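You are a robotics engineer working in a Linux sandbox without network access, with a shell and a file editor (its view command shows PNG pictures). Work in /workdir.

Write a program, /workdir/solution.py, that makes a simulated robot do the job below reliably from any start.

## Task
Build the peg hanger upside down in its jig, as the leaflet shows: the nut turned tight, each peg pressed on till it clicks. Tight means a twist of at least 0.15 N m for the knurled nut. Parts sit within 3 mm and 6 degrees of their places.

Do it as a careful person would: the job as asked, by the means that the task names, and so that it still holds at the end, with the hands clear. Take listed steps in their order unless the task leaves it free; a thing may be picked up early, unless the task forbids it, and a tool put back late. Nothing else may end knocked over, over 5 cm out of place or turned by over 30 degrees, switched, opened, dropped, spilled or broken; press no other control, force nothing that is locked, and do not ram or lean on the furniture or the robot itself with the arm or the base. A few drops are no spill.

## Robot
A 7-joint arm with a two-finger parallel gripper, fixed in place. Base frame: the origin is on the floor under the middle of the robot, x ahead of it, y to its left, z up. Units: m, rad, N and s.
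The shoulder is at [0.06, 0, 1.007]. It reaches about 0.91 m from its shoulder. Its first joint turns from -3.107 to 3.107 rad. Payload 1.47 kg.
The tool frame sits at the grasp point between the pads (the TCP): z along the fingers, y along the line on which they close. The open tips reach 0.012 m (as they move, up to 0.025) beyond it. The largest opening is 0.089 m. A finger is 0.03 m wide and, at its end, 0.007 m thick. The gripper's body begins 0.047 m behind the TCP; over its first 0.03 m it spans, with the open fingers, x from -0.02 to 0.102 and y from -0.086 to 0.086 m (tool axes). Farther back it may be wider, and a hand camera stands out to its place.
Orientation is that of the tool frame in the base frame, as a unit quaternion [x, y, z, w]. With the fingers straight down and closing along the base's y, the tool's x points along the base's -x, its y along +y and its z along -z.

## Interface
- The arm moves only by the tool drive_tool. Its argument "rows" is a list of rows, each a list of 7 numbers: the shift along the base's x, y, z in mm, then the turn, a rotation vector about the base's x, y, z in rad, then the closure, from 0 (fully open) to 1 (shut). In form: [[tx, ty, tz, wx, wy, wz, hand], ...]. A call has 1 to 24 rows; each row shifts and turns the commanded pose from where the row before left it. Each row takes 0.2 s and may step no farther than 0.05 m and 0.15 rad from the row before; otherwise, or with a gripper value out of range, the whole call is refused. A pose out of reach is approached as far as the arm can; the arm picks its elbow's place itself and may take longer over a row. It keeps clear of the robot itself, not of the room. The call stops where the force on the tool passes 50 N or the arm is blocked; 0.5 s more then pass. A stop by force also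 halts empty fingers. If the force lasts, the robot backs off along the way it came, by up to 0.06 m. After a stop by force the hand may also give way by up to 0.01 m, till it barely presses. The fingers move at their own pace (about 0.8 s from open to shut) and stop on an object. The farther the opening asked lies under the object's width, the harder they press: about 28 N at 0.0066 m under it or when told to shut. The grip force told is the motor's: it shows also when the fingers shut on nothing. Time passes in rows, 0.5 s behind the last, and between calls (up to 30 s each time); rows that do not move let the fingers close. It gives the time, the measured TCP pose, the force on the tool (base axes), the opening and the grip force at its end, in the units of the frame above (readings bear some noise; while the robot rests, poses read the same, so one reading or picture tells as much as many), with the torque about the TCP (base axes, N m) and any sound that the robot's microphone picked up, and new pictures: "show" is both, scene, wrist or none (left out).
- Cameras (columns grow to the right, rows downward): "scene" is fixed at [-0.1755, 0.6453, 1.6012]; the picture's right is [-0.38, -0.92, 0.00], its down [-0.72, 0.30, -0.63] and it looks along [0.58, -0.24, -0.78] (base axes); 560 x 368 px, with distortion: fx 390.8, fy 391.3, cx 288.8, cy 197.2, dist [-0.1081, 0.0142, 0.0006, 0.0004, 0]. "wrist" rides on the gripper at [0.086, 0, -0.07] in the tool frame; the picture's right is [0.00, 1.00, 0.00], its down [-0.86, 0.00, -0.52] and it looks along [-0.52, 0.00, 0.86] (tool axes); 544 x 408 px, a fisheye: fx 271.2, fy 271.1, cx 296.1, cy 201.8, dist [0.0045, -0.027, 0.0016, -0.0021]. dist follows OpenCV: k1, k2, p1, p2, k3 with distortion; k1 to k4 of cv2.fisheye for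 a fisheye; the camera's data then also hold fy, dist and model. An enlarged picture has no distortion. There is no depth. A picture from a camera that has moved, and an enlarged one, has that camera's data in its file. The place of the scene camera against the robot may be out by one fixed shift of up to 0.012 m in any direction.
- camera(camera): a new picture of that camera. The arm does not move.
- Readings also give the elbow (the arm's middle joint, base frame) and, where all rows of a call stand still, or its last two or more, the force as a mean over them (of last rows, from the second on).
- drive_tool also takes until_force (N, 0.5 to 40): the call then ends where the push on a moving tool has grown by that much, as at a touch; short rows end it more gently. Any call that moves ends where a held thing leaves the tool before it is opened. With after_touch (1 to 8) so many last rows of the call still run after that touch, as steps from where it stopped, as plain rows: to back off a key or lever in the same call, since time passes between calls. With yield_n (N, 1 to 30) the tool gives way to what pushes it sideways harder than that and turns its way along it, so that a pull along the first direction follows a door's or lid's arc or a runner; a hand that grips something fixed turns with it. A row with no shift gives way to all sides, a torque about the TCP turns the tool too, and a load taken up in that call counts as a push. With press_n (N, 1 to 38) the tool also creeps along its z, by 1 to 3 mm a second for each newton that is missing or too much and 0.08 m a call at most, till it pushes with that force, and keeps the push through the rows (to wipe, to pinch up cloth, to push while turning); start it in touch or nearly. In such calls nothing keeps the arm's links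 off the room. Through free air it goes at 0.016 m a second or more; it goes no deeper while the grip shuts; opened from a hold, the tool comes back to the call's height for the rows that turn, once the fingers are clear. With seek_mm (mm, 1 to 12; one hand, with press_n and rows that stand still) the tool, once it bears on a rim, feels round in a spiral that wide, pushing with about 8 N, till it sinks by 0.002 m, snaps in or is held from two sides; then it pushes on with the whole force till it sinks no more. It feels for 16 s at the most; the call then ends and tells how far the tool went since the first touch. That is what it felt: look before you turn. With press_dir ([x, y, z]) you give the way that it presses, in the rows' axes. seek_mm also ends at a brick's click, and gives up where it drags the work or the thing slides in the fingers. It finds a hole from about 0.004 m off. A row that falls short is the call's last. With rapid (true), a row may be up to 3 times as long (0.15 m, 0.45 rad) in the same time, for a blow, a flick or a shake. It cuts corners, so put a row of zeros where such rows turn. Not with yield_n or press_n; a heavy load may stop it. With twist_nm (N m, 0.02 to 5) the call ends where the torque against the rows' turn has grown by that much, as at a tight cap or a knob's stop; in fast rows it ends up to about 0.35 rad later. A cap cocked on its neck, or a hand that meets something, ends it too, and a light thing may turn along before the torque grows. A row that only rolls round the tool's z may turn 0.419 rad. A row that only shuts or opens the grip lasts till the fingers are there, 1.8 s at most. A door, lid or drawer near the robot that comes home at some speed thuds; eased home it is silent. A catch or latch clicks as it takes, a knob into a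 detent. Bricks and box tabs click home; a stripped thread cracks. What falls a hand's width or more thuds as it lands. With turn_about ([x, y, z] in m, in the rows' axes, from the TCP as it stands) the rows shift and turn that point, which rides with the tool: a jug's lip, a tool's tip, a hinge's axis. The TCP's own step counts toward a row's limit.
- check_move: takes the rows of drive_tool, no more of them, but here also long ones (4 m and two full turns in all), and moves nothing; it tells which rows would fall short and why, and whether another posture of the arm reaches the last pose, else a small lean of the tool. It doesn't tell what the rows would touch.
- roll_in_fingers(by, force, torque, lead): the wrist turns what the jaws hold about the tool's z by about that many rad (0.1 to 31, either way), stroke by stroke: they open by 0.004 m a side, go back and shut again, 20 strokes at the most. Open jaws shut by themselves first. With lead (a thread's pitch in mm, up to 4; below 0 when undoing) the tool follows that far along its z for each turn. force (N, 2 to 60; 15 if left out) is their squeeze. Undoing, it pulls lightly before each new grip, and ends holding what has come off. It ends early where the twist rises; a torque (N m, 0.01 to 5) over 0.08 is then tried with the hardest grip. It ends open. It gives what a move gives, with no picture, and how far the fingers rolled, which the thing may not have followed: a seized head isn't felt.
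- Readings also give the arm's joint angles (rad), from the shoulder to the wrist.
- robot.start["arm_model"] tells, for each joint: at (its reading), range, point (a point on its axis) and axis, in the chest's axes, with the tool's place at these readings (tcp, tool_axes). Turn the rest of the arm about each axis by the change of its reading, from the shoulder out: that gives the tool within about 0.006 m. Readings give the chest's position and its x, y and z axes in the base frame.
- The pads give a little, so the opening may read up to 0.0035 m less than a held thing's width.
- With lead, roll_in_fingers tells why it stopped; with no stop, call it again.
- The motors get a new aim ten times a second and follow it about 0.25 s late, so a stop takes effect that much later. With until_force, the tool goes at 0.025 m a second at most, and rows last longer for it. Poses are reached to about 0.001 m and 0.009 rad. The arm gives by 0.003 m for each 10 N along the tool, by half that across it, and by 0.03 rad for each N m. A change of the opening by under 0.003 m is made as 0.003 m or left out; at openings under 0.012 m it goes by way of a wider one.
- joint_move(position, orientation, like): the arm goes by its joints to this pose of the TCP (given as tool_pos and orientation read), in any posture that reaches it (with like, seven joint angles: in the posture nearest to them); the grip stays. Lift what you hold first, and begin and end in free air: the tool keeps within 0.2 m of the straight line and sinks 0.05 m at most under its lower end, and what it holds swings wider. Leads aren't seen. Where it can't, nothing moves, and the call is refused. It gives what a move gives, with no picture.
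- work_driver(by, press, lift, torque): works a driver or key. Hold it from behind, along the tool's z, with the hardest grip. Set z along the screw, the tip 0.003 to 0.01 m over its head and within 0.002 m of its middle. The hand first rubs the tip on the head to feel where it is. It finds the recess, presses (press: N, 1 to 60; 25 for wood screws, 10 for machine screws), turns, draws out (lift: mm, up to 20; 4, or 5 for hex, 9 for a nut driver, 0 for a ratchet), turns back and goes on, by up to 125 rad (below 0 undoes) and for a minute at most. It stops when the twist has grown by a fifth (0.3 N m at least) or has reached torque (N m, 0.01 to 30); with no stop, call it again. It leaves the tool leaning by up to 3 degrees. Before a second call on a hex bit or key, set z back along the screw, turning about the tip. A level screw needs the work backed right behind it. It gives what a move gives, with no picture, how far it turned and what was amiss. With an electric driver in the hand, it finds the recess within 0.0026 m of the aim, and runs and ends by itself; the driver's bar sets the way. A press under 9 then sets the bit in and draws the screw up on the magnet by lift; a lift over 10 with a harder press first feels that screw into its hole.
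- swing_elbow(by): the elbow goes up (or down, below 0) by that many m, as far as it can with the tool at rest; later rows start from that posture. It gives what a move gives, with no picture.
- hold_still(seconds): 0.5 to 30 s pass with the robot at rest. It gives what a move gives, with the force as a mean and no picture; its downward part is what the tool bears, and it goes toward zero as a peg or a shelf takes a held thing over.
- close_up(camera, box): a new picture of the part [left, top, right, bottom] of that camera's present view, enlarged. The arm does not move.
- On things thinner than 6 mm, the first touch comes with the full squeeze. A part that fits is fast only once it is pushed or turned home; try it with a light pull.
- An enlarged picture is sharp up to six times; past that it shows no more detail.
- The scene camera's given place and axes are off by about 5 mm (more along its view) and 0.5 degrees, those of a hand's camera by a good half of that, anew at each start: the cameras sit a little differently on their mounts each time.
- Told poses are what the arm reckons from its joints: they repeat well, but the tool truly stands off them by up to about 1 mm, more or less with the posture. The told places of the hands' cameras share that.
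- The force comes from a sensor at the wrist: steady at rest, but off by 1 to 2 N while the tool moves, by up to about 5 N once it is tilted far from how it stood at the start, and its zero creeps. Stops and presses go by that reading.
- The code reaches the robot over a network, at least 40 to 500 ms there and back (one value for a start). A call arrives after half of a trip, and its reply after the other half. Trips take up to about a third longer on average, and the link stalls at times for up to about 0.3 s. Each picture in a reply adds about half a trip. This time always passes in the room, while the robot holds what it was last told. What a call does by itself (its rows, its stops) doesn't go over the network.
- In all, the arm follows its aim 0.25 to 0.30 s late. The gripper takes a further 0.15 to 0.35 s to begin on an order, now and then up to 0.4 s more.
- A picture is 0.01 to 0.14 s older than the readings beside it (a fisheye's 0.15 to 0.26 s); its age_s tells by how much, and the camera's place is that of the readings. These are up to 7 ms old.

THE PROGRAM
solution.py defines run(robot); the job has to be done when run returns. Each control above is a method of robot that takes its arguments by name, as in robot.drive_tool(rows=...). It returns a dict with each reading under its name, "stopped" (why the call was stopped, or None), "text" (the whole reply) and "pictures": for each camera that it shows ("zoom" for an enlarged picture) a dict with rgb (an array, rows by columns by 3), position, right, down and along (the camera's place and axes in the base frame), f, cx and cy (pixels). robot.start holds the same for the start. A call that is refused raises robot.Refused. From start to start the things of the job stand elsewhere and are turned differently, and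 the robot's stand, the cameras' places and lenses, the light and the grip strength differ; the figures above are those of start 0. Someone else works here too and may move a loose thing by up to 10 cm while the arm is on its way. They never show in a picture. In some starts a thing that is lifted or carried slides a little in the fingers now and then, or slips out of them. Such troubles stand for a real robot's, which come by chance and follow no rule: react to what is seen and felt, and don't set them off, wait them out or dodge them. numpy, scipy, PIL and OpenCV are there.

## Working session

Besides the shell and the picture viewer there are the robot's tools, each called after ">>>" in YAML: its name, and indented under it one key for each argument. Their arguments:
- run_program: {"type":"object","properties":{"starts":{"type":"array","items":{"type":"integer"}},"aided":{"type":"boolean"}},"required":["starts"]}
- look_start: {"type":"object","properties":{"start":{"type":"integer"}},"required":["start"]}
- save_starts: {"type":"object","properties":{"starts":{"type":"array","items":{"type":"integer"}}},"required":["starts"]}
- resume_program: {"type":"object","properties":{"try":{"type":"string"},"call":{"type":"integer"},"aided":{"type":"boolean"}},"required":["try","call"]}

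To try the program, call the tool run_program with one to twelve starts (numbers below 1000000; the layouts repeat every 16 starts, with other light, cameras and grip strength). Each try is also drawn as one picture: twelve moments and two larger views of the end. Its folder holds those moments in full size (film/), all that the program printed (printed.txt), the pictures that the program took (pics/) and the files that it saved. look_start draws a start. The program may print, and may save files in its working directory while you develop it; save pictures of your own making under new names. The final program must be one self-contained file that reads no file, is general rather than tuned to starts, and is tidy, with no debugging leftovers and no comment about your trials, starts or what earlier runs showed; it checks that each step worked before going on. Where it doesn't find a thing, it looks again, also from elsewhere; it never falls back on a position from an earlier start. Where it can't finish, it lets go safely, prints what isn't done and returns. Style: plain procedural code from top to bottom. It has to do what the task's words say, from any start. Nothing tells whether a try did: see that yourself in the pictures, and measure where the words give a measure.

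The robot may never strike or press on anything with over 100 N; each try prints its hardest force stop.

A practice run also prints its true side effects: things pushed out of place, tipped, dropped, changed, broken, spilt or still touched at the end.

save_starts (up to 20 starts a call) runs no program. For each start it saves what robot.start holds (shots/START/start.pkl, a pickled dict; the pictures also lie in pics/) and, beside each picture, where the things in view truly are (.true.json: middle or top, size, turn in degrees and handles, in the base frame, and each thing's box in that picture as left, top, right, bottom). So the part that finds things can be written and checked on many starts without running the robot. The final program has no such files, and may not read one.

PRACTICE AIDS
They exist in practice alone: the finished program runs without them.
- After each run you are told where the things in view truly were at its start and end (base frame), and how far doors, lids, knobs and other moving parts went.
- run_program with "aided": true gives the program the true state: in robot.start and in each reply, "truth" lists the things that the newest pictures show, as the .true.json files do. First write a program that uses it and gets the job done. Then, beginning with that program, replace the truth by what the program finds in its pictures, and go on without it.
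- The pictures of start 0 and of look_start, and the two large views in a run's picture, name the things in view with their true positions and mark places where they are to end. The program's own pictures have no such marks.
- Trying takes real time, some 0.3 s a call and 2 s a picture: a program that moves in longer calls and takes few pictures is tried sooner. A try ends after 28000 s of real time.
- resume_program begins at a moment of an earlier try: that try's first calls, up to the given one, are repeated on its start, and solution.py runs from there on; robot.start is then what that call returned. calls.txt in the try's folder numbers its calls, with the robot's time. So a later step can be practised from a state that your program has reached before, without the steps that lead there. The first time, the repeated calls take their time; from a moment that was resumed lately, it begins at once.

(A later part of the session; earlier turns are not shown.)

>>> run_program:
  starts: [17,18,19,20,23,24,25,26,27,28,29,30]
  aided: true

```text
start 17: the program ran to its end; ended at 831 s after 331 calls; force stops 0; side effects: none; picture: runs/010_start17/film.png
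truly, at the start (base frame, m): slotted hub middle [0.713, 0.223, 0.777], turned -45.0 degrees; curved hanger arm middle [0.392, 0.583, 0.772], turned -58.0 degrees; curved hanger arm middle [0.367, 0.559, 0.772], turned -58.0 degrees; curved hanger arm middle [0.342, 0.534, 0.772], turned -58.0 degrees; curved hanger arm middle [0.317, 0.509, 0.772], turned -58.0 degrees; curved hanger arm middle [0.293, 0.484, 0.772], turned -58.0 degrees; curved hanger arm middle [0.268, 0.46, 0.772], turned -58.0 degrees; curved hanger arm middle [0.243, 0.435, 0.772], turned -58.0 degrees; curved hanger arm middle [0.218, 0.41, 0.772], turned -58.0 degrees; clamp disc middle [0.783, 0.153, 0.769], turned -45.0 degrees; clothes peg middle [0.585, 0.139, 0.796], turned -45.0 degrees; clothes peg middle [0.62, 0.104, 0.796], turned -45.0 degrees; clothes peg middle [0.655, 0.069, 0.796], turned -45.0 degrees; clothes peg middle [0.691, 0.033, 0.796], turned -45.0 degrees; clothes peg middle [0.535, 0.09, 0.796], turned -45.0 degrees; clothes peg middle [0.571, 0.054, 0.796], turned -45.0 degrees
truly, at the end (base frame, m): slotted hub middle [0.484, 0.308, 0.836], turned -43.0 degrees; curved hanger arm middle [0.411, 0.293, 0.835], turned -178.0 degrees; curved hanger arm middle [0.422, 0.349, 0.835], turned 138.0 degrees; curved hanger arm middle [0.471, 0.381, 0.835], turned 90.0 degrees; curved hanger arm middle [0.525, 0.37, 0.835], turned 47.0 degrees; curved hanger arm middle [0.558, 0.323, 0.835], turned 2.0 degrees; curved hanger arm middle [0.547, 0.267, 0.835], turned -43.0 degrees; curved hanger arm middle [0.5, 0.235, 0.835], turned -86.0 degrees; curved hanger arm middle [0.444, 0.245, 0.835], turned -131.0 degrees; clamp disc middle [0.484, 0.307, 0.846], turned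 -18.0 degrees; clothes peg middle [0.591, 0.243, 0.873], turned -43.0 degrees; clothes peg middle [0.549, 0.414, 0.873], turned 47.0 degrees; clothes peg middle [0.378, 0.371, 0.873], turned -42.0 degrees; clothes peg middle [0.547, 0.127, 0.767], turned -133.0 degrees; clothes peg middle [0.422, 0.2, 0.873], turned 49.0 degrees; clothes peg middle [0.516, 0.187, 0.873], turned -87.0 degrees
arm 5: the arm did not go down
peg 8: the peg slipped out of the fingers
Stopped, as no loose peg is to be found. Not done: peg 8.
standing clear: the arm did not get there (None)

start 18: the program ran to its end; ended at 818 s after 301 calls; force stops 0; side effects: hanger peg3 is still touched; picture: runs/010_start18/film.png
truly, at the start (base frame, m): slotted hub middle [0.643, 0.364, 0.777], turned -45.0 degrees; curved hanger arm middle [0.321, 0.725, 0.772], turned -58.0 degrees; curved hanger arm middle [0.296, 0.7, 0.772], turned -58.0 degrees; curved hanger arm middle [0.271, 0.675, 0.772], turned -58.0 degrees; curved hanger arm middle [0.247, 0.651, 0.772], turned -58.0 degrees; curved hanger arm middle [0.222, 0.626, 0.772], turned -58.0 degrees; curved hanger arm middle [0.197, 0.601, 0.772], turned -58.0 degrees; curved hanger arm middle [0.172, 0.576, 0.772], turned -58.0 degrees; curved hanger arm middle [0.148, 0.552, 0.772], turned -58.0 degrees; clamp disc middle [0.712, 0.295, 0.769], turned -45.0 degrees; clothes peg middle [0.514, 0.281, 0.796], turned -45.0 degrees; clothes peg middle [0.549, 0.245, 0.796], turned -45.0 degrees; clothes peg middle [0.585, 0.21, 0.796], turned -45.0 degrees; clothes peg middle [0.62, 0.175, 0.796], turned -45.0 degrees; clothes peg middle [0.465, 0.231, 0.796], turned -45.0 degrees; clothes peg middle [0.5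, 0.196, 0.796], turned -45.0 degrees
truly, at the end (base frame, m): slotted hub middle [0.405, 0.436, 0.836], turned -48.0 degrees; curved hanger arm middle [0.331, 0.428, 0.835], turned 176.0 degrees; curved hanger arm middle [0.347, 0.483, 0.835], turned 131.0 degrees; curved hanger arm middle [0.396, 0.51, 0.835], turned 88.0 degrees; curved hanger arm middle [0.451, 0.495, 0.835], turned 43.0 degrees; curved hanger arm middle [0.48, 0.445, 0.835], turned -2.0 degrees; curved hanger arm middle [0.464, 0.39, 0.835], turned -47.0 degrees; curved hanger arm middle [0.415, 0.362, 0.835], turned -92.0 degrees; curved hanger arm middle [0.359, 0.378, 0.835], turned -138.0 degrees; clamp disc middle [0.405, 0.436, 0.846], turned -24.0 degrees; clothes peg middle [0.466, 0.618, 0.76], turned 152.0 degrees; clothes peg middle [0.192, 0.549, 0.771], turned -103.0 degrees; clothes peg middle [0.478, 0.552, 0.952], turned -133.0 degrees; clothes peg middle [0.612, 0.163, 0.796], turned -45.0 degrees; clothes peg middle [0.332, 0.336, 0.873], turned 42.0 degrees; clothes peg middle [0.426, 0.314, 0.873], turned -93.0 degrees
peg 5: the arm did not get there (None)
peg 5: the peg did not click
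peg 5: the peg did not click
peg 5: the peg did not click
peg 5: the arm did not get there (None)
peg 5: the arm did not get there (None)
peg 5: the arm did not get there (None)
Stopped, as peg 5 went wrong again and again. Not done: peg 5, peg 6, peg 7, peg 8.
standing clear: the arm did not get there (None)

start 19: the program ran to its end; ended at 689 s after 282 calls; force stops 0; side effects: none; picture: runs/010_start19/film.png
truly, at the start (base frame, m): slotted hub middle [0.678, 0.258, 0.777], turned -45.0 degrees; curved hanger arm middle [0.356, 0.619, 0.772], turned -58.0 degrees; curved hanger arm middle [0.331, 0.594, 0.772], turned -58.0 degrees; curved hanger arm middle [0.307, 0.569, 0.772], turned -58.0 degrees; curved hanger arm middle [0.282, 0.545, 0.772], turned -58.0 degrees; curved hanger arm middle [0.257, 0.52, 0.772], turned -58.0 degrees; curved hanger arm middle [0.232, 0.495, 0.772], turned -58.0 degrees; curved hanger arm middle [0.208, 0.47, 0.772], turned -58.0 degrees; curved hanger arm middle [0.183, 0.446, 0.772], turned -58.0 degrees; clamp disc middle [0.747, 0.189, 0.769], turned -45.0 degrees; clothes peg middle [0.549, 0.175, 0.796], turned -45.0 degrees; clothes peg middle [0.585, 0.139, 0.796], turned -45.0 degrees; clothes peg middle [0.62, 0.104, 0.796], turned -45.0 degrees; clothes peg middle [0.655, 0.069, 0.796], turned -45.0 degrees; clothes peg middle [0.5, 0.125, 0.796], turned -45.0 degrees; clothes peg middle [0.535, 0.09, 0.796], turned -45.0 degrees
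truly, at the end (base frame, m): slotted hub middle [0.449, 0.343, 0.836], turned -47.0 degrees; curved hanger arm middle [0.375, 0.334, 0.835], turned 177.0 degrees; curved hanger arm middle [0.39, 0.388, 0.835], turned 132.0 degrees; curved hanger arm middle [0.439, 0.417, 0.835], turned 89.0 degrees; curved hanger arm middle [0.494, 0.403, 0.835], turned 44.0 degrees; curved hanger arm middle [0.523, 0.353, 0.835], turned -1.0 degrees; curved hanger arm middle [0.509, 0.298, 0.835], turned -46.0 degrees; curved hanger arm middle [0.46, 0.269, 0.835], turned -91.0 degrees; curved hanger arm middle [0.404, 0.284, 0.835], turned -137.0 degrees; clamp disc middle [0.449, 0.343, 0.846], turned -22.0 degrees; clothes peg middle [0.572, 0.365, 0.873], turned -2.0 degrees; clothes peg middle [0.521, 0.448, 0.874], turned 45.0 degrees; clothes peg middle [0.348, 0.415, 0.873], turned -46.0 degrees; clothes peg middle [0.326, 0.324, 0.873], turned -2.0 degrees; clothes peg middle [0.377, 0.241, 0.873], turned 43.0 degrees; clothes peg middle [0.472, 0.221, 0.873], turned -91.0 degrees
peg 6: the peg slipped out of the fingers
The hanger is built.

start 20: the program ran to its end; ended at 742 s after 284 calls; force stops 0; side effects: none; picture: runs/010_start20/film.png
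truly, at the start (base frame, m): slotted hub middle [0.678, 0.329, 0.777], turned -45.0 degrees; curved hanger arm middle [0.356, 0.69, 0.772], turned -58.0 degrees; curved hanger arm middle [0.331, 0.665, 0.772], turned -58.0 degrees; curved hanger arm middle [0.307, 0.64, 0.772], turned -58.0 degrees; curved hanger arm middle [0.282, 0.615, 0.772], turned -58.0 degrees; curved hanger arm middle [0.257, 0.591, 0.772], turned -58.0 degrees; curved hanger arm middle [0.232, 0.566, 0.772], turned -58.0 degrees; curved hanger arm middle [0.208, 0.541, 0.772], turned -58.0 degrees; curved hanger arm middle [0.183, 0.516, 0.772], turned -58.0 degrees; clamp disc middle [0.747, 0.26, 0.769], turned -45.0 degrees; clothes peg middle [0.549, 0.245, 0.796], turned -45.0 degrees; clothes peg middle [0.585, 0.21, 0.796], turned -45.0 degrees; clothes peg middle [0.62, 0.175, 0.796], turned -45.0 degrees; clothes peg middle [0.655, 0.139, 0.796], turned -45.0 degrees; clothes peg middle [0.5, 0.196, 0.796], turned -45.0 degrees; clothes peg middle [0.535, 0.161, 0.796], turned -45.0 degrees
truly, at the end (base frame, m): slotted hub middle [0.448, 0.414, 0.836], turned -48.0 degrees; curved hanger arm middle [0.374, 0.407, 0.835], turned 175.0 degrees; curved hanger arm middle [0.39, 0.462, 0.835], turned 130.0 degrees; curved hanger arm middle [0.438, 0.488, 0.835], turned 89.0 degrees; curved hanger arm middle [0.494, 0.473, 0.835], turned 43.0 degrees; curved hanger arm middle [0.523, 0.423, 0.835], turned -2.0 degrees; curved hanger arm middle [0.508, 0.369, 0.835], turned -46.0 degrees; curved hanger arm middle [0.458, 0.34, 0.835], turned -91.0 degrees; curved hanger arm middle [0.402, 0.355, 0.835], turned -138.0 degrees; clamp disc middle [0.449, 0.414, 0.846], turned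 -3.0 degrees; clothes peg middle [0.571, 0.434, 0.873], turned -3.0 degrees; clothes peg middle [0.426, 0.537, 0.873], turned 90.0 degrees; clothes peg middle [0.349, 0.491, 0.873], turned -48.0 degrees; clothes peg middle [0.325, 0.399, 0.873], turned -4.0 degrees; clothes peg middle [0.375, 0.313, 0.873], turned 42.0 degrees; clothes peg middle [0.47, 0.292, 0.873], turned -93.0 degrees
The hanger is built.

start 23: the program ran to its end; ended at 756 s after 280 calls; force stops 0; side effects: none; picture: runs/010_start23/film.png
truly, at the start (base frame, m): slotted hub middle [0.572, 0.293, 0.777], turned -45.0 degrees; curved hanger arm middle [0.25, 0.654, 0.772], turned -58.0 degrees; curved hanger arm middle [0.225, 0.629, 0.772], turned -58.0 degrees; curved hanger arm middle [0.201, 0.605, 0.772], turned -58.0 degrees; curved hanger arm middle [0.176, 0.58, 0.772], turned -58.0 degrees; curved hanger arm middle [0.151, 0.555, 0.772], turned -58.0 degrees; curved hanger arm middle [0.126, 0.53, 0.772], turned -58.0 degrees; curved hanger arm middle [0.102, 0.506, 0.772], turned -58.0 degrees; curved hanger arm middle [0.077, 0.481, 0.772], turned -58.0 degrees; clamp disc middle [0.641, 0.224, 0.769], turned -45.0 degrees; clothes peg middle [0.443, 0.21, 0.796], turned -45.0 degrees; clothes peg middle [0.479, 0.175, 0.796], turned -45.0 degrees; clothes peg middle [0.514, 0.139, 0.796], turned -45.0 degrees; clothes peg middle [0.549, 0.104, 0.796], turned -45.0 degrees; clothes peg middle [0.394, 0.161, 0.796], turned -45.0 degrees; clothes peg middle [0.429, 0.125, 0.796], turned -45.0 degrees
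truly, at the end (base frame, m): slotted hub middle [0.343, 0.379, 0.836], turned -48.0 degrees; curved hanger arm middle [0.268, 0.372, 0.835], turned 175.0 degrees; curved hanger arm middle [0.284, 0.426, 0.835], turned 132.0 degrees; curved hanger arm middle [0.334, 0.453, 0.835], turned 87.0 degrees; curved hanger arm middle [0.389, 0.438, 0.835], turned 43.0 degrees; curved hanger arm middle [0.417, 0.388, 0.835], turned -2.0 degrees; curved hanger arm middle [0.402, 0.333, 0.835], turned -47.0 degrees; curved hanger arm middle [0.351, 0.305, 0.835], turned -93.0 degrees; curved hanger arm middle [0.298, 0.32, 0.835], turned -136.0 degrees; clamp disc middle [0.343, 0.379, 0.846], turned -2.0 degrees; clothes peg middle [0.466, 0.399, 0.873], turned -3.0 degrees; clothes peg middle [0.323, 0.502, 0.873], turned 87.0 degrees; clothes peg middle [0.242, 0.453, 0.873], turned -47.0 degrees; clothes peg middle [0.219, 0.364, 0.873], turned -4.0 degrees; clothes peg middle [0.273, 0.277, 0.874], turned 43.0 degrees; clothes peg middle [0.362, 0.256, 0.873], turned 88.0 degrees
The hanger is built.

start 24: the program ran to its end; ended at 811 s after 311 calls; force stops 0; side effects: none; picture: runs/010_start24/film.png
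truly, at the start (base frame, m): slotted hub middle [0.562, -0.197, 0.777], turned -90.0 degrees; curved hanger arm middle [0.589, 0.286, 0.772], turned -103.0 degrees; curved hanger arm middle [0.554, 0.286, 0.772], turned -103.0 degrees; curved hanger arm middle [0.519, 0.286, 0.772], turned -103.0 degrees; curved hanger arm middle [0.484, 0.286, 0.772], turned -103.0 degrees; curved hanger arm middle [0.449, 0.286, 0.772], turned -103.0 degrees; curved hanger arm middle [0.414, 0.286, 0.772], turned -103.0 degrees; curved hanger arm middle [0.379, 0.286, 0.772], turned -103.0 degrees; curved hanger arm middle [0.344, 0.286, 0.772], turned -103.0 degrees; clamp disc middle [0.562, -0.295, 0.769], turned -90.0 degrees; clothes peg middle [0.412, -0.165, 0.796], turned -90.0 degrees; clothes peg middle [0.412, -0.215, 0.796], turned -90.0 degrees; clothes peg middle [0.412, -0.265, 0.796], turned -90.0 degrees; clothes peg middle [0.412, -0.315, 0.796], turned -90.0 degrees; clothes peg middle [0.342, -0.165, 0.796], turned -90.0 degrees; clothes peg middle [0.342, -0.215, 0.796], turned -90.0 degrees
truly, at the end (base frame, m): slotted hub middle [0.459, 0.026, 0.836], turned -91.0 degrees; curved hanger arm middle [0.399, 0.07, 0.835], turned 134.0 degrees; curved hanger arm middle [0.448, 0.1, 0.835], turned 89.0 degrees; curved hanger arm middle [0.504, 0.086, 0.835], turned 44.0 degrees; curved hanger arm middle [0.533, 0.038, 0.835], turned 0.0 degrees; curved hanger arm middle [0.52, -0.018, 0.835], turned -45.0 degrees; curved hanger arm middle [0.471, -0.048, 0.835], turned -90.0 degrees; curved hanger arm middle [0.415, -0.034, 0.835], turned -136.0 degrees; curved hanger arm middle [0.385, 0.015, 0.835], turned 178.0 degrees; clamp disc middle [0.459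, 0.025, 0.846], turned -44.0 degrees; clothes peg middle [0.563, -0.043, 0.873], turned -46.0 degrees; clothes peg middle [0.583, 0.051, 0.873], turned 0.0 degrees; clothes peg middle [0.436, 0.149, 0.873], turned -90.0 degrees; clothes peg middle [0.356, 0.096, 0.873], turned -45.0 degrees; clothes peg middle [0.337, 0.004, 0.873], turned -2.0 degrees; clothes peg middle [0.389, -0.077, 0.873], turned 44.0 degrees
hub: the hub did not go down
arm 4: the arm did not go down
arm 7: the arm did not go down
The hanger is built.

start 25: the program ran to its end; ended at 736 s after 276 calls; force stops 0; side effects: none; picture: runs/010_start25/film.png
truly, at the start (base frame, m): slotted hub middle [0.607, 0.258, 0.777], turned -45.0 degrees; curved hanger arm middle [0.285, 0.619, 0.772], turned -58.0 degrees; curved hanger arm middle [0.261, 0.594, 0.772], turned -58.0 degrees; curved hanger arm middle [0.236, 0.569, 0.772], turned -58.0 degrees; curved hanger arm middle [0.211, 0.545, 0.772], turned -58.0 degrees; curved hanger arm middle [0.186, 0.52, 0.772], turned -58.0 degrees; curved hanger arm middle [0.162, 0.495, 0.772], turned -58.0 degrees; curved hanger arm middle [0.137, 0.47, 0.772], turned -58.0 degrees; curved hanger arm middle [0.112, 0.446, 0.772], turned -58.0 degrees; clamp disc middle [0.677, 0.189, 0.769], turned -45.0 degrees; clothes peg middle [0.479, 0.175, 0.796], turned -45.0 degrees; clothes peg middle [0.514, 0.139, 0.796], turned -45.0 degrees; clothes peg middle [0.549, 0.104, 0.796], turned -45.0 degrees; clothes peg middle [0.585, 0.069, 0.796], turned -45.0 degrees; clothes peg middle [0.429, 0.125, 0.796], turned -45.0 degrees; clothes peg middle [0.465, 0.09, 0.796], turned -45.0 degrees
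truly, at the end (base frame, m): slotted hub middle [0.396, 0.364, 0.836], turned -44.0 degrees; curved hanger arm middle [0.322, 0.351, 0.835], turned -179.0 degrees; curved hanger arm middle [0.335, 0.407, 0.835], turned 135.0 degrees; curved hanger arm middle [0.382, 0.437, 0.835], turned 91.0 degrees; curved hanger arm middle [0.438, 0.426, 0.835], turned 47.0 degrees; curved hanger arm middle [0.469, 0.378, 0.835], turned 2.0 degrees; curved hanger arm middle [0.458, 0.323, 0.835], turned -42.0 degrees; curved hanger arm middle [0.411, 0.291, 0.835], turned -88.0 degrees; curved hanger arm middle [0.353, 0.303, 0.835], turned -135.0 degrees; clamp disc middle [0.396, 0.364, 0.846], turned 1.0 degrees; clothes peg middle [0.517, 0.393, 0.873], turned 2.0 degrees; clothes peg middle [0.114, 0.406, 0.763], turned 50.0 degrees; clothes peg middle [0.166, 0.44, 0.796], turned 77.0 degrees; clothes peg middle [0.601, 0.089, 0.796], turned -45.0 degrees; clothes peg middle [0.33, 0.262, 0.873], turned 45.0 degrees; clothes peg middle [0.426, 0.244, 0.873], turned -88.0 degrees
peg 5: the peg did not click
peg 5: the peg cannot be made out in the fingers
peg 5: the peg cannot be made out in the fingers
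peg 5: the peg is not where it was
peg 5: the peg is not where it was
peg 5: the stud cannot be made out
peg 5: the stud cannot be made out
Stopped, as peg 5 went wrong again and again. Not done: peg 5, peg 6, peg 7, peg 8.

start 26: the program ran to its end; ended at 724 s after 283 calls; force stops 1, the hardest at 50 N; side effects: none; picture: runs/010_start26/film.png
truly, at the start (base frame, m): slotted hub middle [0.607, 0.329, 0.777], turned -45.0 degrees; curved hanger arm middle [0.285, 0.69, 0.772], turned -58.0 degrees; curved hanger arm middle [0.261, 0.665, 0.772], turned -58.0 degrees; curved hanger arm middle [0.236, 0.64, 0.772], turned -58.0 degrees; curved hanger arm middle [0.211, 0.615, 0.772], turned -58.0 degrees; curved hanger arm middle [0.186, 0.591, 0.772], turned -58.0 degrees; curved hanger arm middle [0.162, 0.566, 0.772], turned -58.0 degrees; curved hanger arm middle [0.137, 0.541, 0.772], turned -58.0 degrees; curved hanger arm middle [0.112, 0.516, 0.772], turned -58.0 degrees; clamp disc middle [0.677, 0.26, 0.769], turned -45.0 degrees; clothes peg middle [0.479, 0.245, 0.796], turned -45.0 degrees; clothes peg middle [0.514, 0.21, 0.796], turned -45.0 degrees; clothes peg middle [0.549, 0.175, 0.796], turned -45.0 degrees; clothes peg middle [0.585, 0.139, 0.796], turned -45.0 degrees; clothes peg middle [0.429, 0.196, 0.796], turned -45.0 degrees; clothes peg middle [0.465, 0.161, 0.796], turned -45.0 degrees
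truly, at the end (base frame, m): slotted hub middle [0.378, 0.414, 0.836], turned -48.0 degrees; curved hanger arm middle [0.303, 0.407, 0.835], turned 175.0 degrees; curved hanger arm middle [0.319, 0.461, 0.835], turned 131.0 degrees; curved hanger arm middle [0.369, 0.488, 0.835], turned 88.0 degrees; curved hanger arm middle [0.423, 0.473, 0.835], turned 43.0 degrees; curved hanger arm middle [0.452, 0.424, 0.835], turned -1.0 degrees; curved hanger arm middle [0.437, 0.368, 0.835], turned -47.0 degrees; curved hanger arm middle [0.387, 0.34, 0.835], turned -92.0 degrees; curved hanger arm middle [0.332, 0.355, 0.835], turned -137.0 degrees; clamp disc middle [0.378, 0.414, 0.846], turned -1.0 degrees; clothes peg middle [0.451, 0.517, 0.874], turned 43.0 degrees; clothes peg middle [0.358, 0.537, 0.873], turned 88.0 degrees; clothes peg middle [0.278, 0.488, 0.873], turned -48.0 degrees; clothes peg middle [0.254, 0.399, 0.873], turned -2.0 degrees; clothes peg middle [0.305, 0.313, 0.874], turned 42.0 degrees; clothes peg middle [0.399, 0.291, 0.873], turned 87.0 degrees
The hanger is built.

start 27: the program ran to its end; ended at 755 s after 285 calls; force stops 0; side effects: none; picture: runs/010_start27/film.png
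truly, at the start (base frame, m): slotted hub middle [0.572, 0.293, 0.777], turned -45.0 degrees; curved hanger arm middle [0.25, 0.654, 0.772], turned -58.0 degrees; curved hanger arm middle [0.225, 0.629, 0.772], turned -58.0 degrees; curved hanger arm middle [0.201, 0.605, 0.772], turned -58.0 degrees; curved hanger arm middle [0.176, 0.58, 0.772], turned -58.0 degrees; curved hanger arm middle [0.151, 0.555, 0.772], turned -58.0 degrees; curved hanger arm middle [0.126, 0.53, 0.772], turned -58.0 degrees; curved hanger arm middle [0.102, 0.506, 0.772], turned -58.0 degrees; curved hanger arm middle [0.077, 0.481, 0.772], turned -58.0 degrees; clamp disc middle [0.641, 0.224, 0.769], turned -45.0 degrees; clothes peg middle [0.443, 0.21, 0.796], turned -45.0 degrees; clothes peg middle [0.479, 0.175, 0.796], turned -45.0 degrees; clothes peg middle [0.514, 0.139, 0.796], turned -45.0 degrees; clothes peg middle [0.549, 0.104, 0.796], turned -45.0 degrees; clothes peg middle [0.394, 0.161, 0.796], turned -45.0 degrees; clothes peg middle [0.429, 0.125, 0.796], turned -45.0 degrees
truly, at the end (base frame, m): slotted hub middle [0.342, 0.378, 0.836], turned -49.0 degrees; curved hanger arm middle [0.268, 0.371, 0.835], turned 176.0 degrees; curved hanger arm middle [0.285, 0.427, 0.835], turned 129.0 degrees; curved hanger arm middle [0.335, 0.453, 0.835], turned 86.0 degrees; curved hanger arm middle [0.39, 0.436, 0.835], turned 41.0 degrees; curved hanger arm middle [0.417, 0.385, 0.835], turned -5.0 degrees; curved hanger arm middle [0.4, 0.331, 0.835], turned -49.0 degrees; curved hanger arm middle [0.349, 0.304, 0.835], turned -95.0 degrees; curved hanger arm middle [0.294, 0.322, 0.835], turned -141.0 degrees; clamp disc middle [0.343, 0.378, 0.846], turned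 0.0 degrees; clothes peg middle [0.466, 0.394, 0.873], turned -4.0 degrees; clothes peg middle [0.326, 0.502, 0.873], turned 86.0 degrees; clothes peg middle [0.244, 0.458, 0.873], turned -49.0 degrees; clothes peg middle [0.22, 0.362, 0.873], turned -3.0 degrees; clothes peg middle [0.265, 0.281, 0.873], turned 41.0 degrees; clothes peg middle [0.357, 0.256, 0.873], turned 84.0 degrees
The hanger is built.

start 28: the program ran to its end; ended at 865 s after 291 calls; force stops 0; side effects: none; picture: runs/010_start28/film.png
truly, at the start (base frame, m): slotted hub middle [0.643, 0.223, 0.777], turned -45.0 degrees; curved hanger arm middle [0.321, 0.583, 0.772], turned -58.0 degrees; curved hanger arm middle [0.296, 0.559, 0.772], turned -58.0 degrees; curved hanger arm middle [0.271, 0.534, 0.772], turned -58.0 degrees; curved hanger arm middle [0.247, 0.509, 0.772], turned -58.0 degrees; curved hanger arm middle [0.222, 0.484, 0.772], turned -58.0 degrees; curved hanger arm middle [0.197, 0.46, 0.772], turned -58.0 degrees; curved hanger arm middle [0.172, 0.435, 0.772], turned -58.0 degrees; curved hanger arm middle [0.148, 0.41, 0.772], turned -58.0 degrees; clamp disc middle [0.712, 0.153, 0.769], turned -45.0 degrees; clothes peg middle [0.514, 0.139, 0.796], turned -45.0 degrees; clothes peg middle [0.549, 0.104, 0.796], turned -45.0 degrees; clothes peg middle [0.585, 0.069, 0.796], turned -45.0 degrees; clothes peg middle [0.62, 0.033, 0.796], turned -45.0 degrees; clothes peg middle [0.465, 0.09, 0.796], turned -45.0 degrees; clothes peg middle [0.5, 0.054, 0.796], turned -45.0 degrees
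truly, at the end (base frame, m): slotted hub middle [0.413, 0.308, 0.836], turned -48.0 degrees; curved hanger arm middle [0.339, 0.3, 0.835], turned 177.0 degrees; curved hanger arm middle [0.355, 0.356, 0.835], turned 130.0 degrees; curved hanger arm middle [0.405, 0.383, 0.835], turned 87.0 degrees; curved hanger arm middle [0.458, 0.368, 0.835], turned 44.0 degrees; curved hanger arm middle [0.488, 0.318, 0.835], turned -2.0 degrees; curved hanger arm middle [0.472, 0.262, 0.835], turned -48.0 degrees; curved hanger arm middle [0.423, 0.234, 0.835], turned -92.0 degrees; curved hanger arm middle [0.369, 0.249, 0.835], turned -136.0 degrees; clamp disc middle [0.414, 0.308, 0.846], turned -2.0 degrees; clothes peg middle [0.515, 0.236, 0.873], turned -49.0 degrees; clothes peg middle [0.485, 0.412, 0.874], turned 43.0 degrees; clothes peg middle [0.314, 0.384, 0.873], turned -47.0 degrees; clothes peg middle [0.291, 0.289, 0.873], turned -2.0 degrees; clothes peg middle [0.343, 0.206, 0.873], turned 44.0 degrees; clothes peg middle [0.435, 0.186, 0.873], turned -94.0 degrees
The hanger is built.

start 29: the program ran to its end; ended at 911 s after 353 calls; force stops 1, the hardest at 50 N; side effects: none; picture: runs/010_start29/film.png
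truly, at the start (base frame, m): slotted hub middle [0.643, 0.364, 0.777], turned -45.0 degrees; curved hanger arm middle [0.321, 0.725, 0.772], turned -58.0 degrees; curved hanger arm middle [0.296, 0.7, 0.772], turned -58.0 degrees; curved hanger arm middle [0.271, 0.675, 0.772], turned -58.0 degrees; curved hanger arm middle [0.247, 0.651, 0.772], turned -58.0 degrees; curved hanger arm middle [0.222, 0.626, 0.772], turned -58.0 degrees; curved hanger arm middle [0.197, 0.601, 0.772], turned -58.0 degrees; curved hanger arm middle [0.172, 0.576, 0.772], turned -58.0 degrees; curved hanger arm middle [0.148, 0.552, 0.772], turned -58.0 degrees; clamp disc middle [0.712, 0.295, 0.769], turned -45.0 degrees; clothes peg middle [0.514, 0.281, 0.796], turned -45.0 degrees; clothes peg middle [0.549, 0.245, 0.796], turned -45.0 degrees; clothes peg middle [0.585, 0.21, 0.796], turned -45.0 degrees; clothes peg middle [0.62, 0.175, 0.796], turned -45.0 degrees; clothes peg middle [0.465, 0.231, 0.796], turned -45.0 degrees; clothes peg middle [0.5, 0.196, 0.796], turned -45.0 degrees
truly, at the end (base frame, m): slotted hub middle [0.413, 0.45, 0.836], turned -46.0 degrees; curved hanger arm middle [0.34, 0.439, 0.835], turned 179.0 degrees; curved hanger arm middle [0.353, 0.494, 0.835], turned 134.0 degrees; curved hanger arm middle [0.403, 0.524, 0.835], turned 89.0 degrees; curved hanger arm middle [0.458, 0.51, 0.835], turned 44.0 degrees; curved hanger arm middle [0.488, 0.461, 0.835], turned -1.0 degrees; curved hanger arm middle [0.474, 0.406, 0.835], turned -46.0 degrees; curved hanger arm middle [0.425, 0.376, 0.835], turned -90.0 degrees; curved hanger arm middle [0.369, 0.39, 0.835], turned -136.0 degrees; clamp disc middle [0.414, 0.45, 0.846], turned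 -18.0 degrees; clothes peg middle [0.499, 0.617, 0.746], turned -129.0 degrees; clothes peg middle [0.218, 0.555, 0.767], turned 159.0 degrees; clothes peg middle [0.484, 0.552, 0.873], turned -137.0 degrees; clothes peg middle [0.391, 0.572, 0.873], turned 90.0 degrees; clothes peg middle [0.344, 0.348, 0.873], turned 43.0 degrees; clothes peg middle [0.438, 0.328, 0.873], turned -90.0 degrees
arm 1: the arm is not where it was
peg 5: the arm did not get there (None)
peg 5: the peg did not click
peg 5: the arm did not get there (None)
peg 5: the arm did not get there (None)
peg 5: the peg cannot be made out in the fingers
Stopped, as no loose peg is to be found. Not done: peg 7, peg 8.

start 30: the program ran to its end; ended at 778 s after 281 calls; force stops 0; side effects: none; picture: runs/010_start30/film.png
truly, at the start (base frame, m): slotted hub middle [0.562, -0.297, 0.777], turned -90.0 degrees; curved hanger arm middle [0.589, 0.186, 0.772], turned -103.0 degrees; curved hanger arm middle [0.554, 0.186, 0.772], turned -103.0 degrees; curved hanger arm middle [0.519, 0.186, 0.772], turned -103.0 degrees; curved hanger arm middle [0.484, 0.186, 0.772], turned -103.0 degrees; curved hanger arm middle [0.449, 0.186, 0.772], turned -103.0 degrees; curved hanger arm middle [0.414, 0.186, 0.772], turned -103.0 degrees; curved hanger arm middle [0.379, 0.186, 0.772], turned -103.0 degrees; curved hanger arm middle [0.344, 0.186, 0.772], turned -103.0 degrees; clamp disc middle [0.562, -0.395, 0.769], turned -90.0 degrees; clothes peg middle [0.412, -0.265, 0.796], turned -90.0 degrees; clothes peg middle [0.412, -0.315, 0.796], turned -90.0 degrees; clothes peg middle [0.412, -0.365, 0.796], turned -90.0 degrees; clothes peg middle [0.412, -0.415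, 0.796], turned -90.0 degrees; clothes peg middle [0.342, -0.265, 0.796], turned -90.0 degrees; clothes peg middle [0.342, -0.315, 0.796], turned -90.0 degrees
truly, at the end (base frame, m): slotted hub middle [0.461, -0.074, 0.836], turned -90.0 degrees; curved hanger arm middle [0.401, -0.029, 0.835], turned 132.0 degrees; curved hanger arm middle [0.448, -0.001, 0.835], turned 90.0 degrees; curved hanger arm middle [0.505, -0.014, 0.835], turned 44.0 degrees; curved hanger arm middle [0.535, -0.062, 0.835], turned 0.0 degrees; curved hanger arm middle [0.522, -0.118, 0.835], turned -45.0 degrees; curved hanger arm middle [0.473, -0.148, 0.835], turned -90.0 degrees; curved hanger arm middle [0.418, -0.135, 0.835], turned -134.0 degrees; curved hanger arm middle [0.387, -0.087, 0.835], turned -180.0 degrees; clamp disc middle [0.461, -0.075, 0.846], turned -67.0 degrees; clothes peg middle [0.487, -0.196, 0.873], turned -90.0 degrees; clothes peg middle [0.584, -0.049, 0.874], turned 1.0 degrees; clothes peg middle [0.435, 0.047, 0.873], turned -87.0 degrees; clothes peg middle [0.36, -0.003, 0.873], turned -45.0 degrees; clothes peg middle [0.339, -0.1, 0.874], turned -1.0 degrees; clothes peg middle [0.394, -0.179, 0.873], turned -134.0 degrees
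The hanger is built.
```

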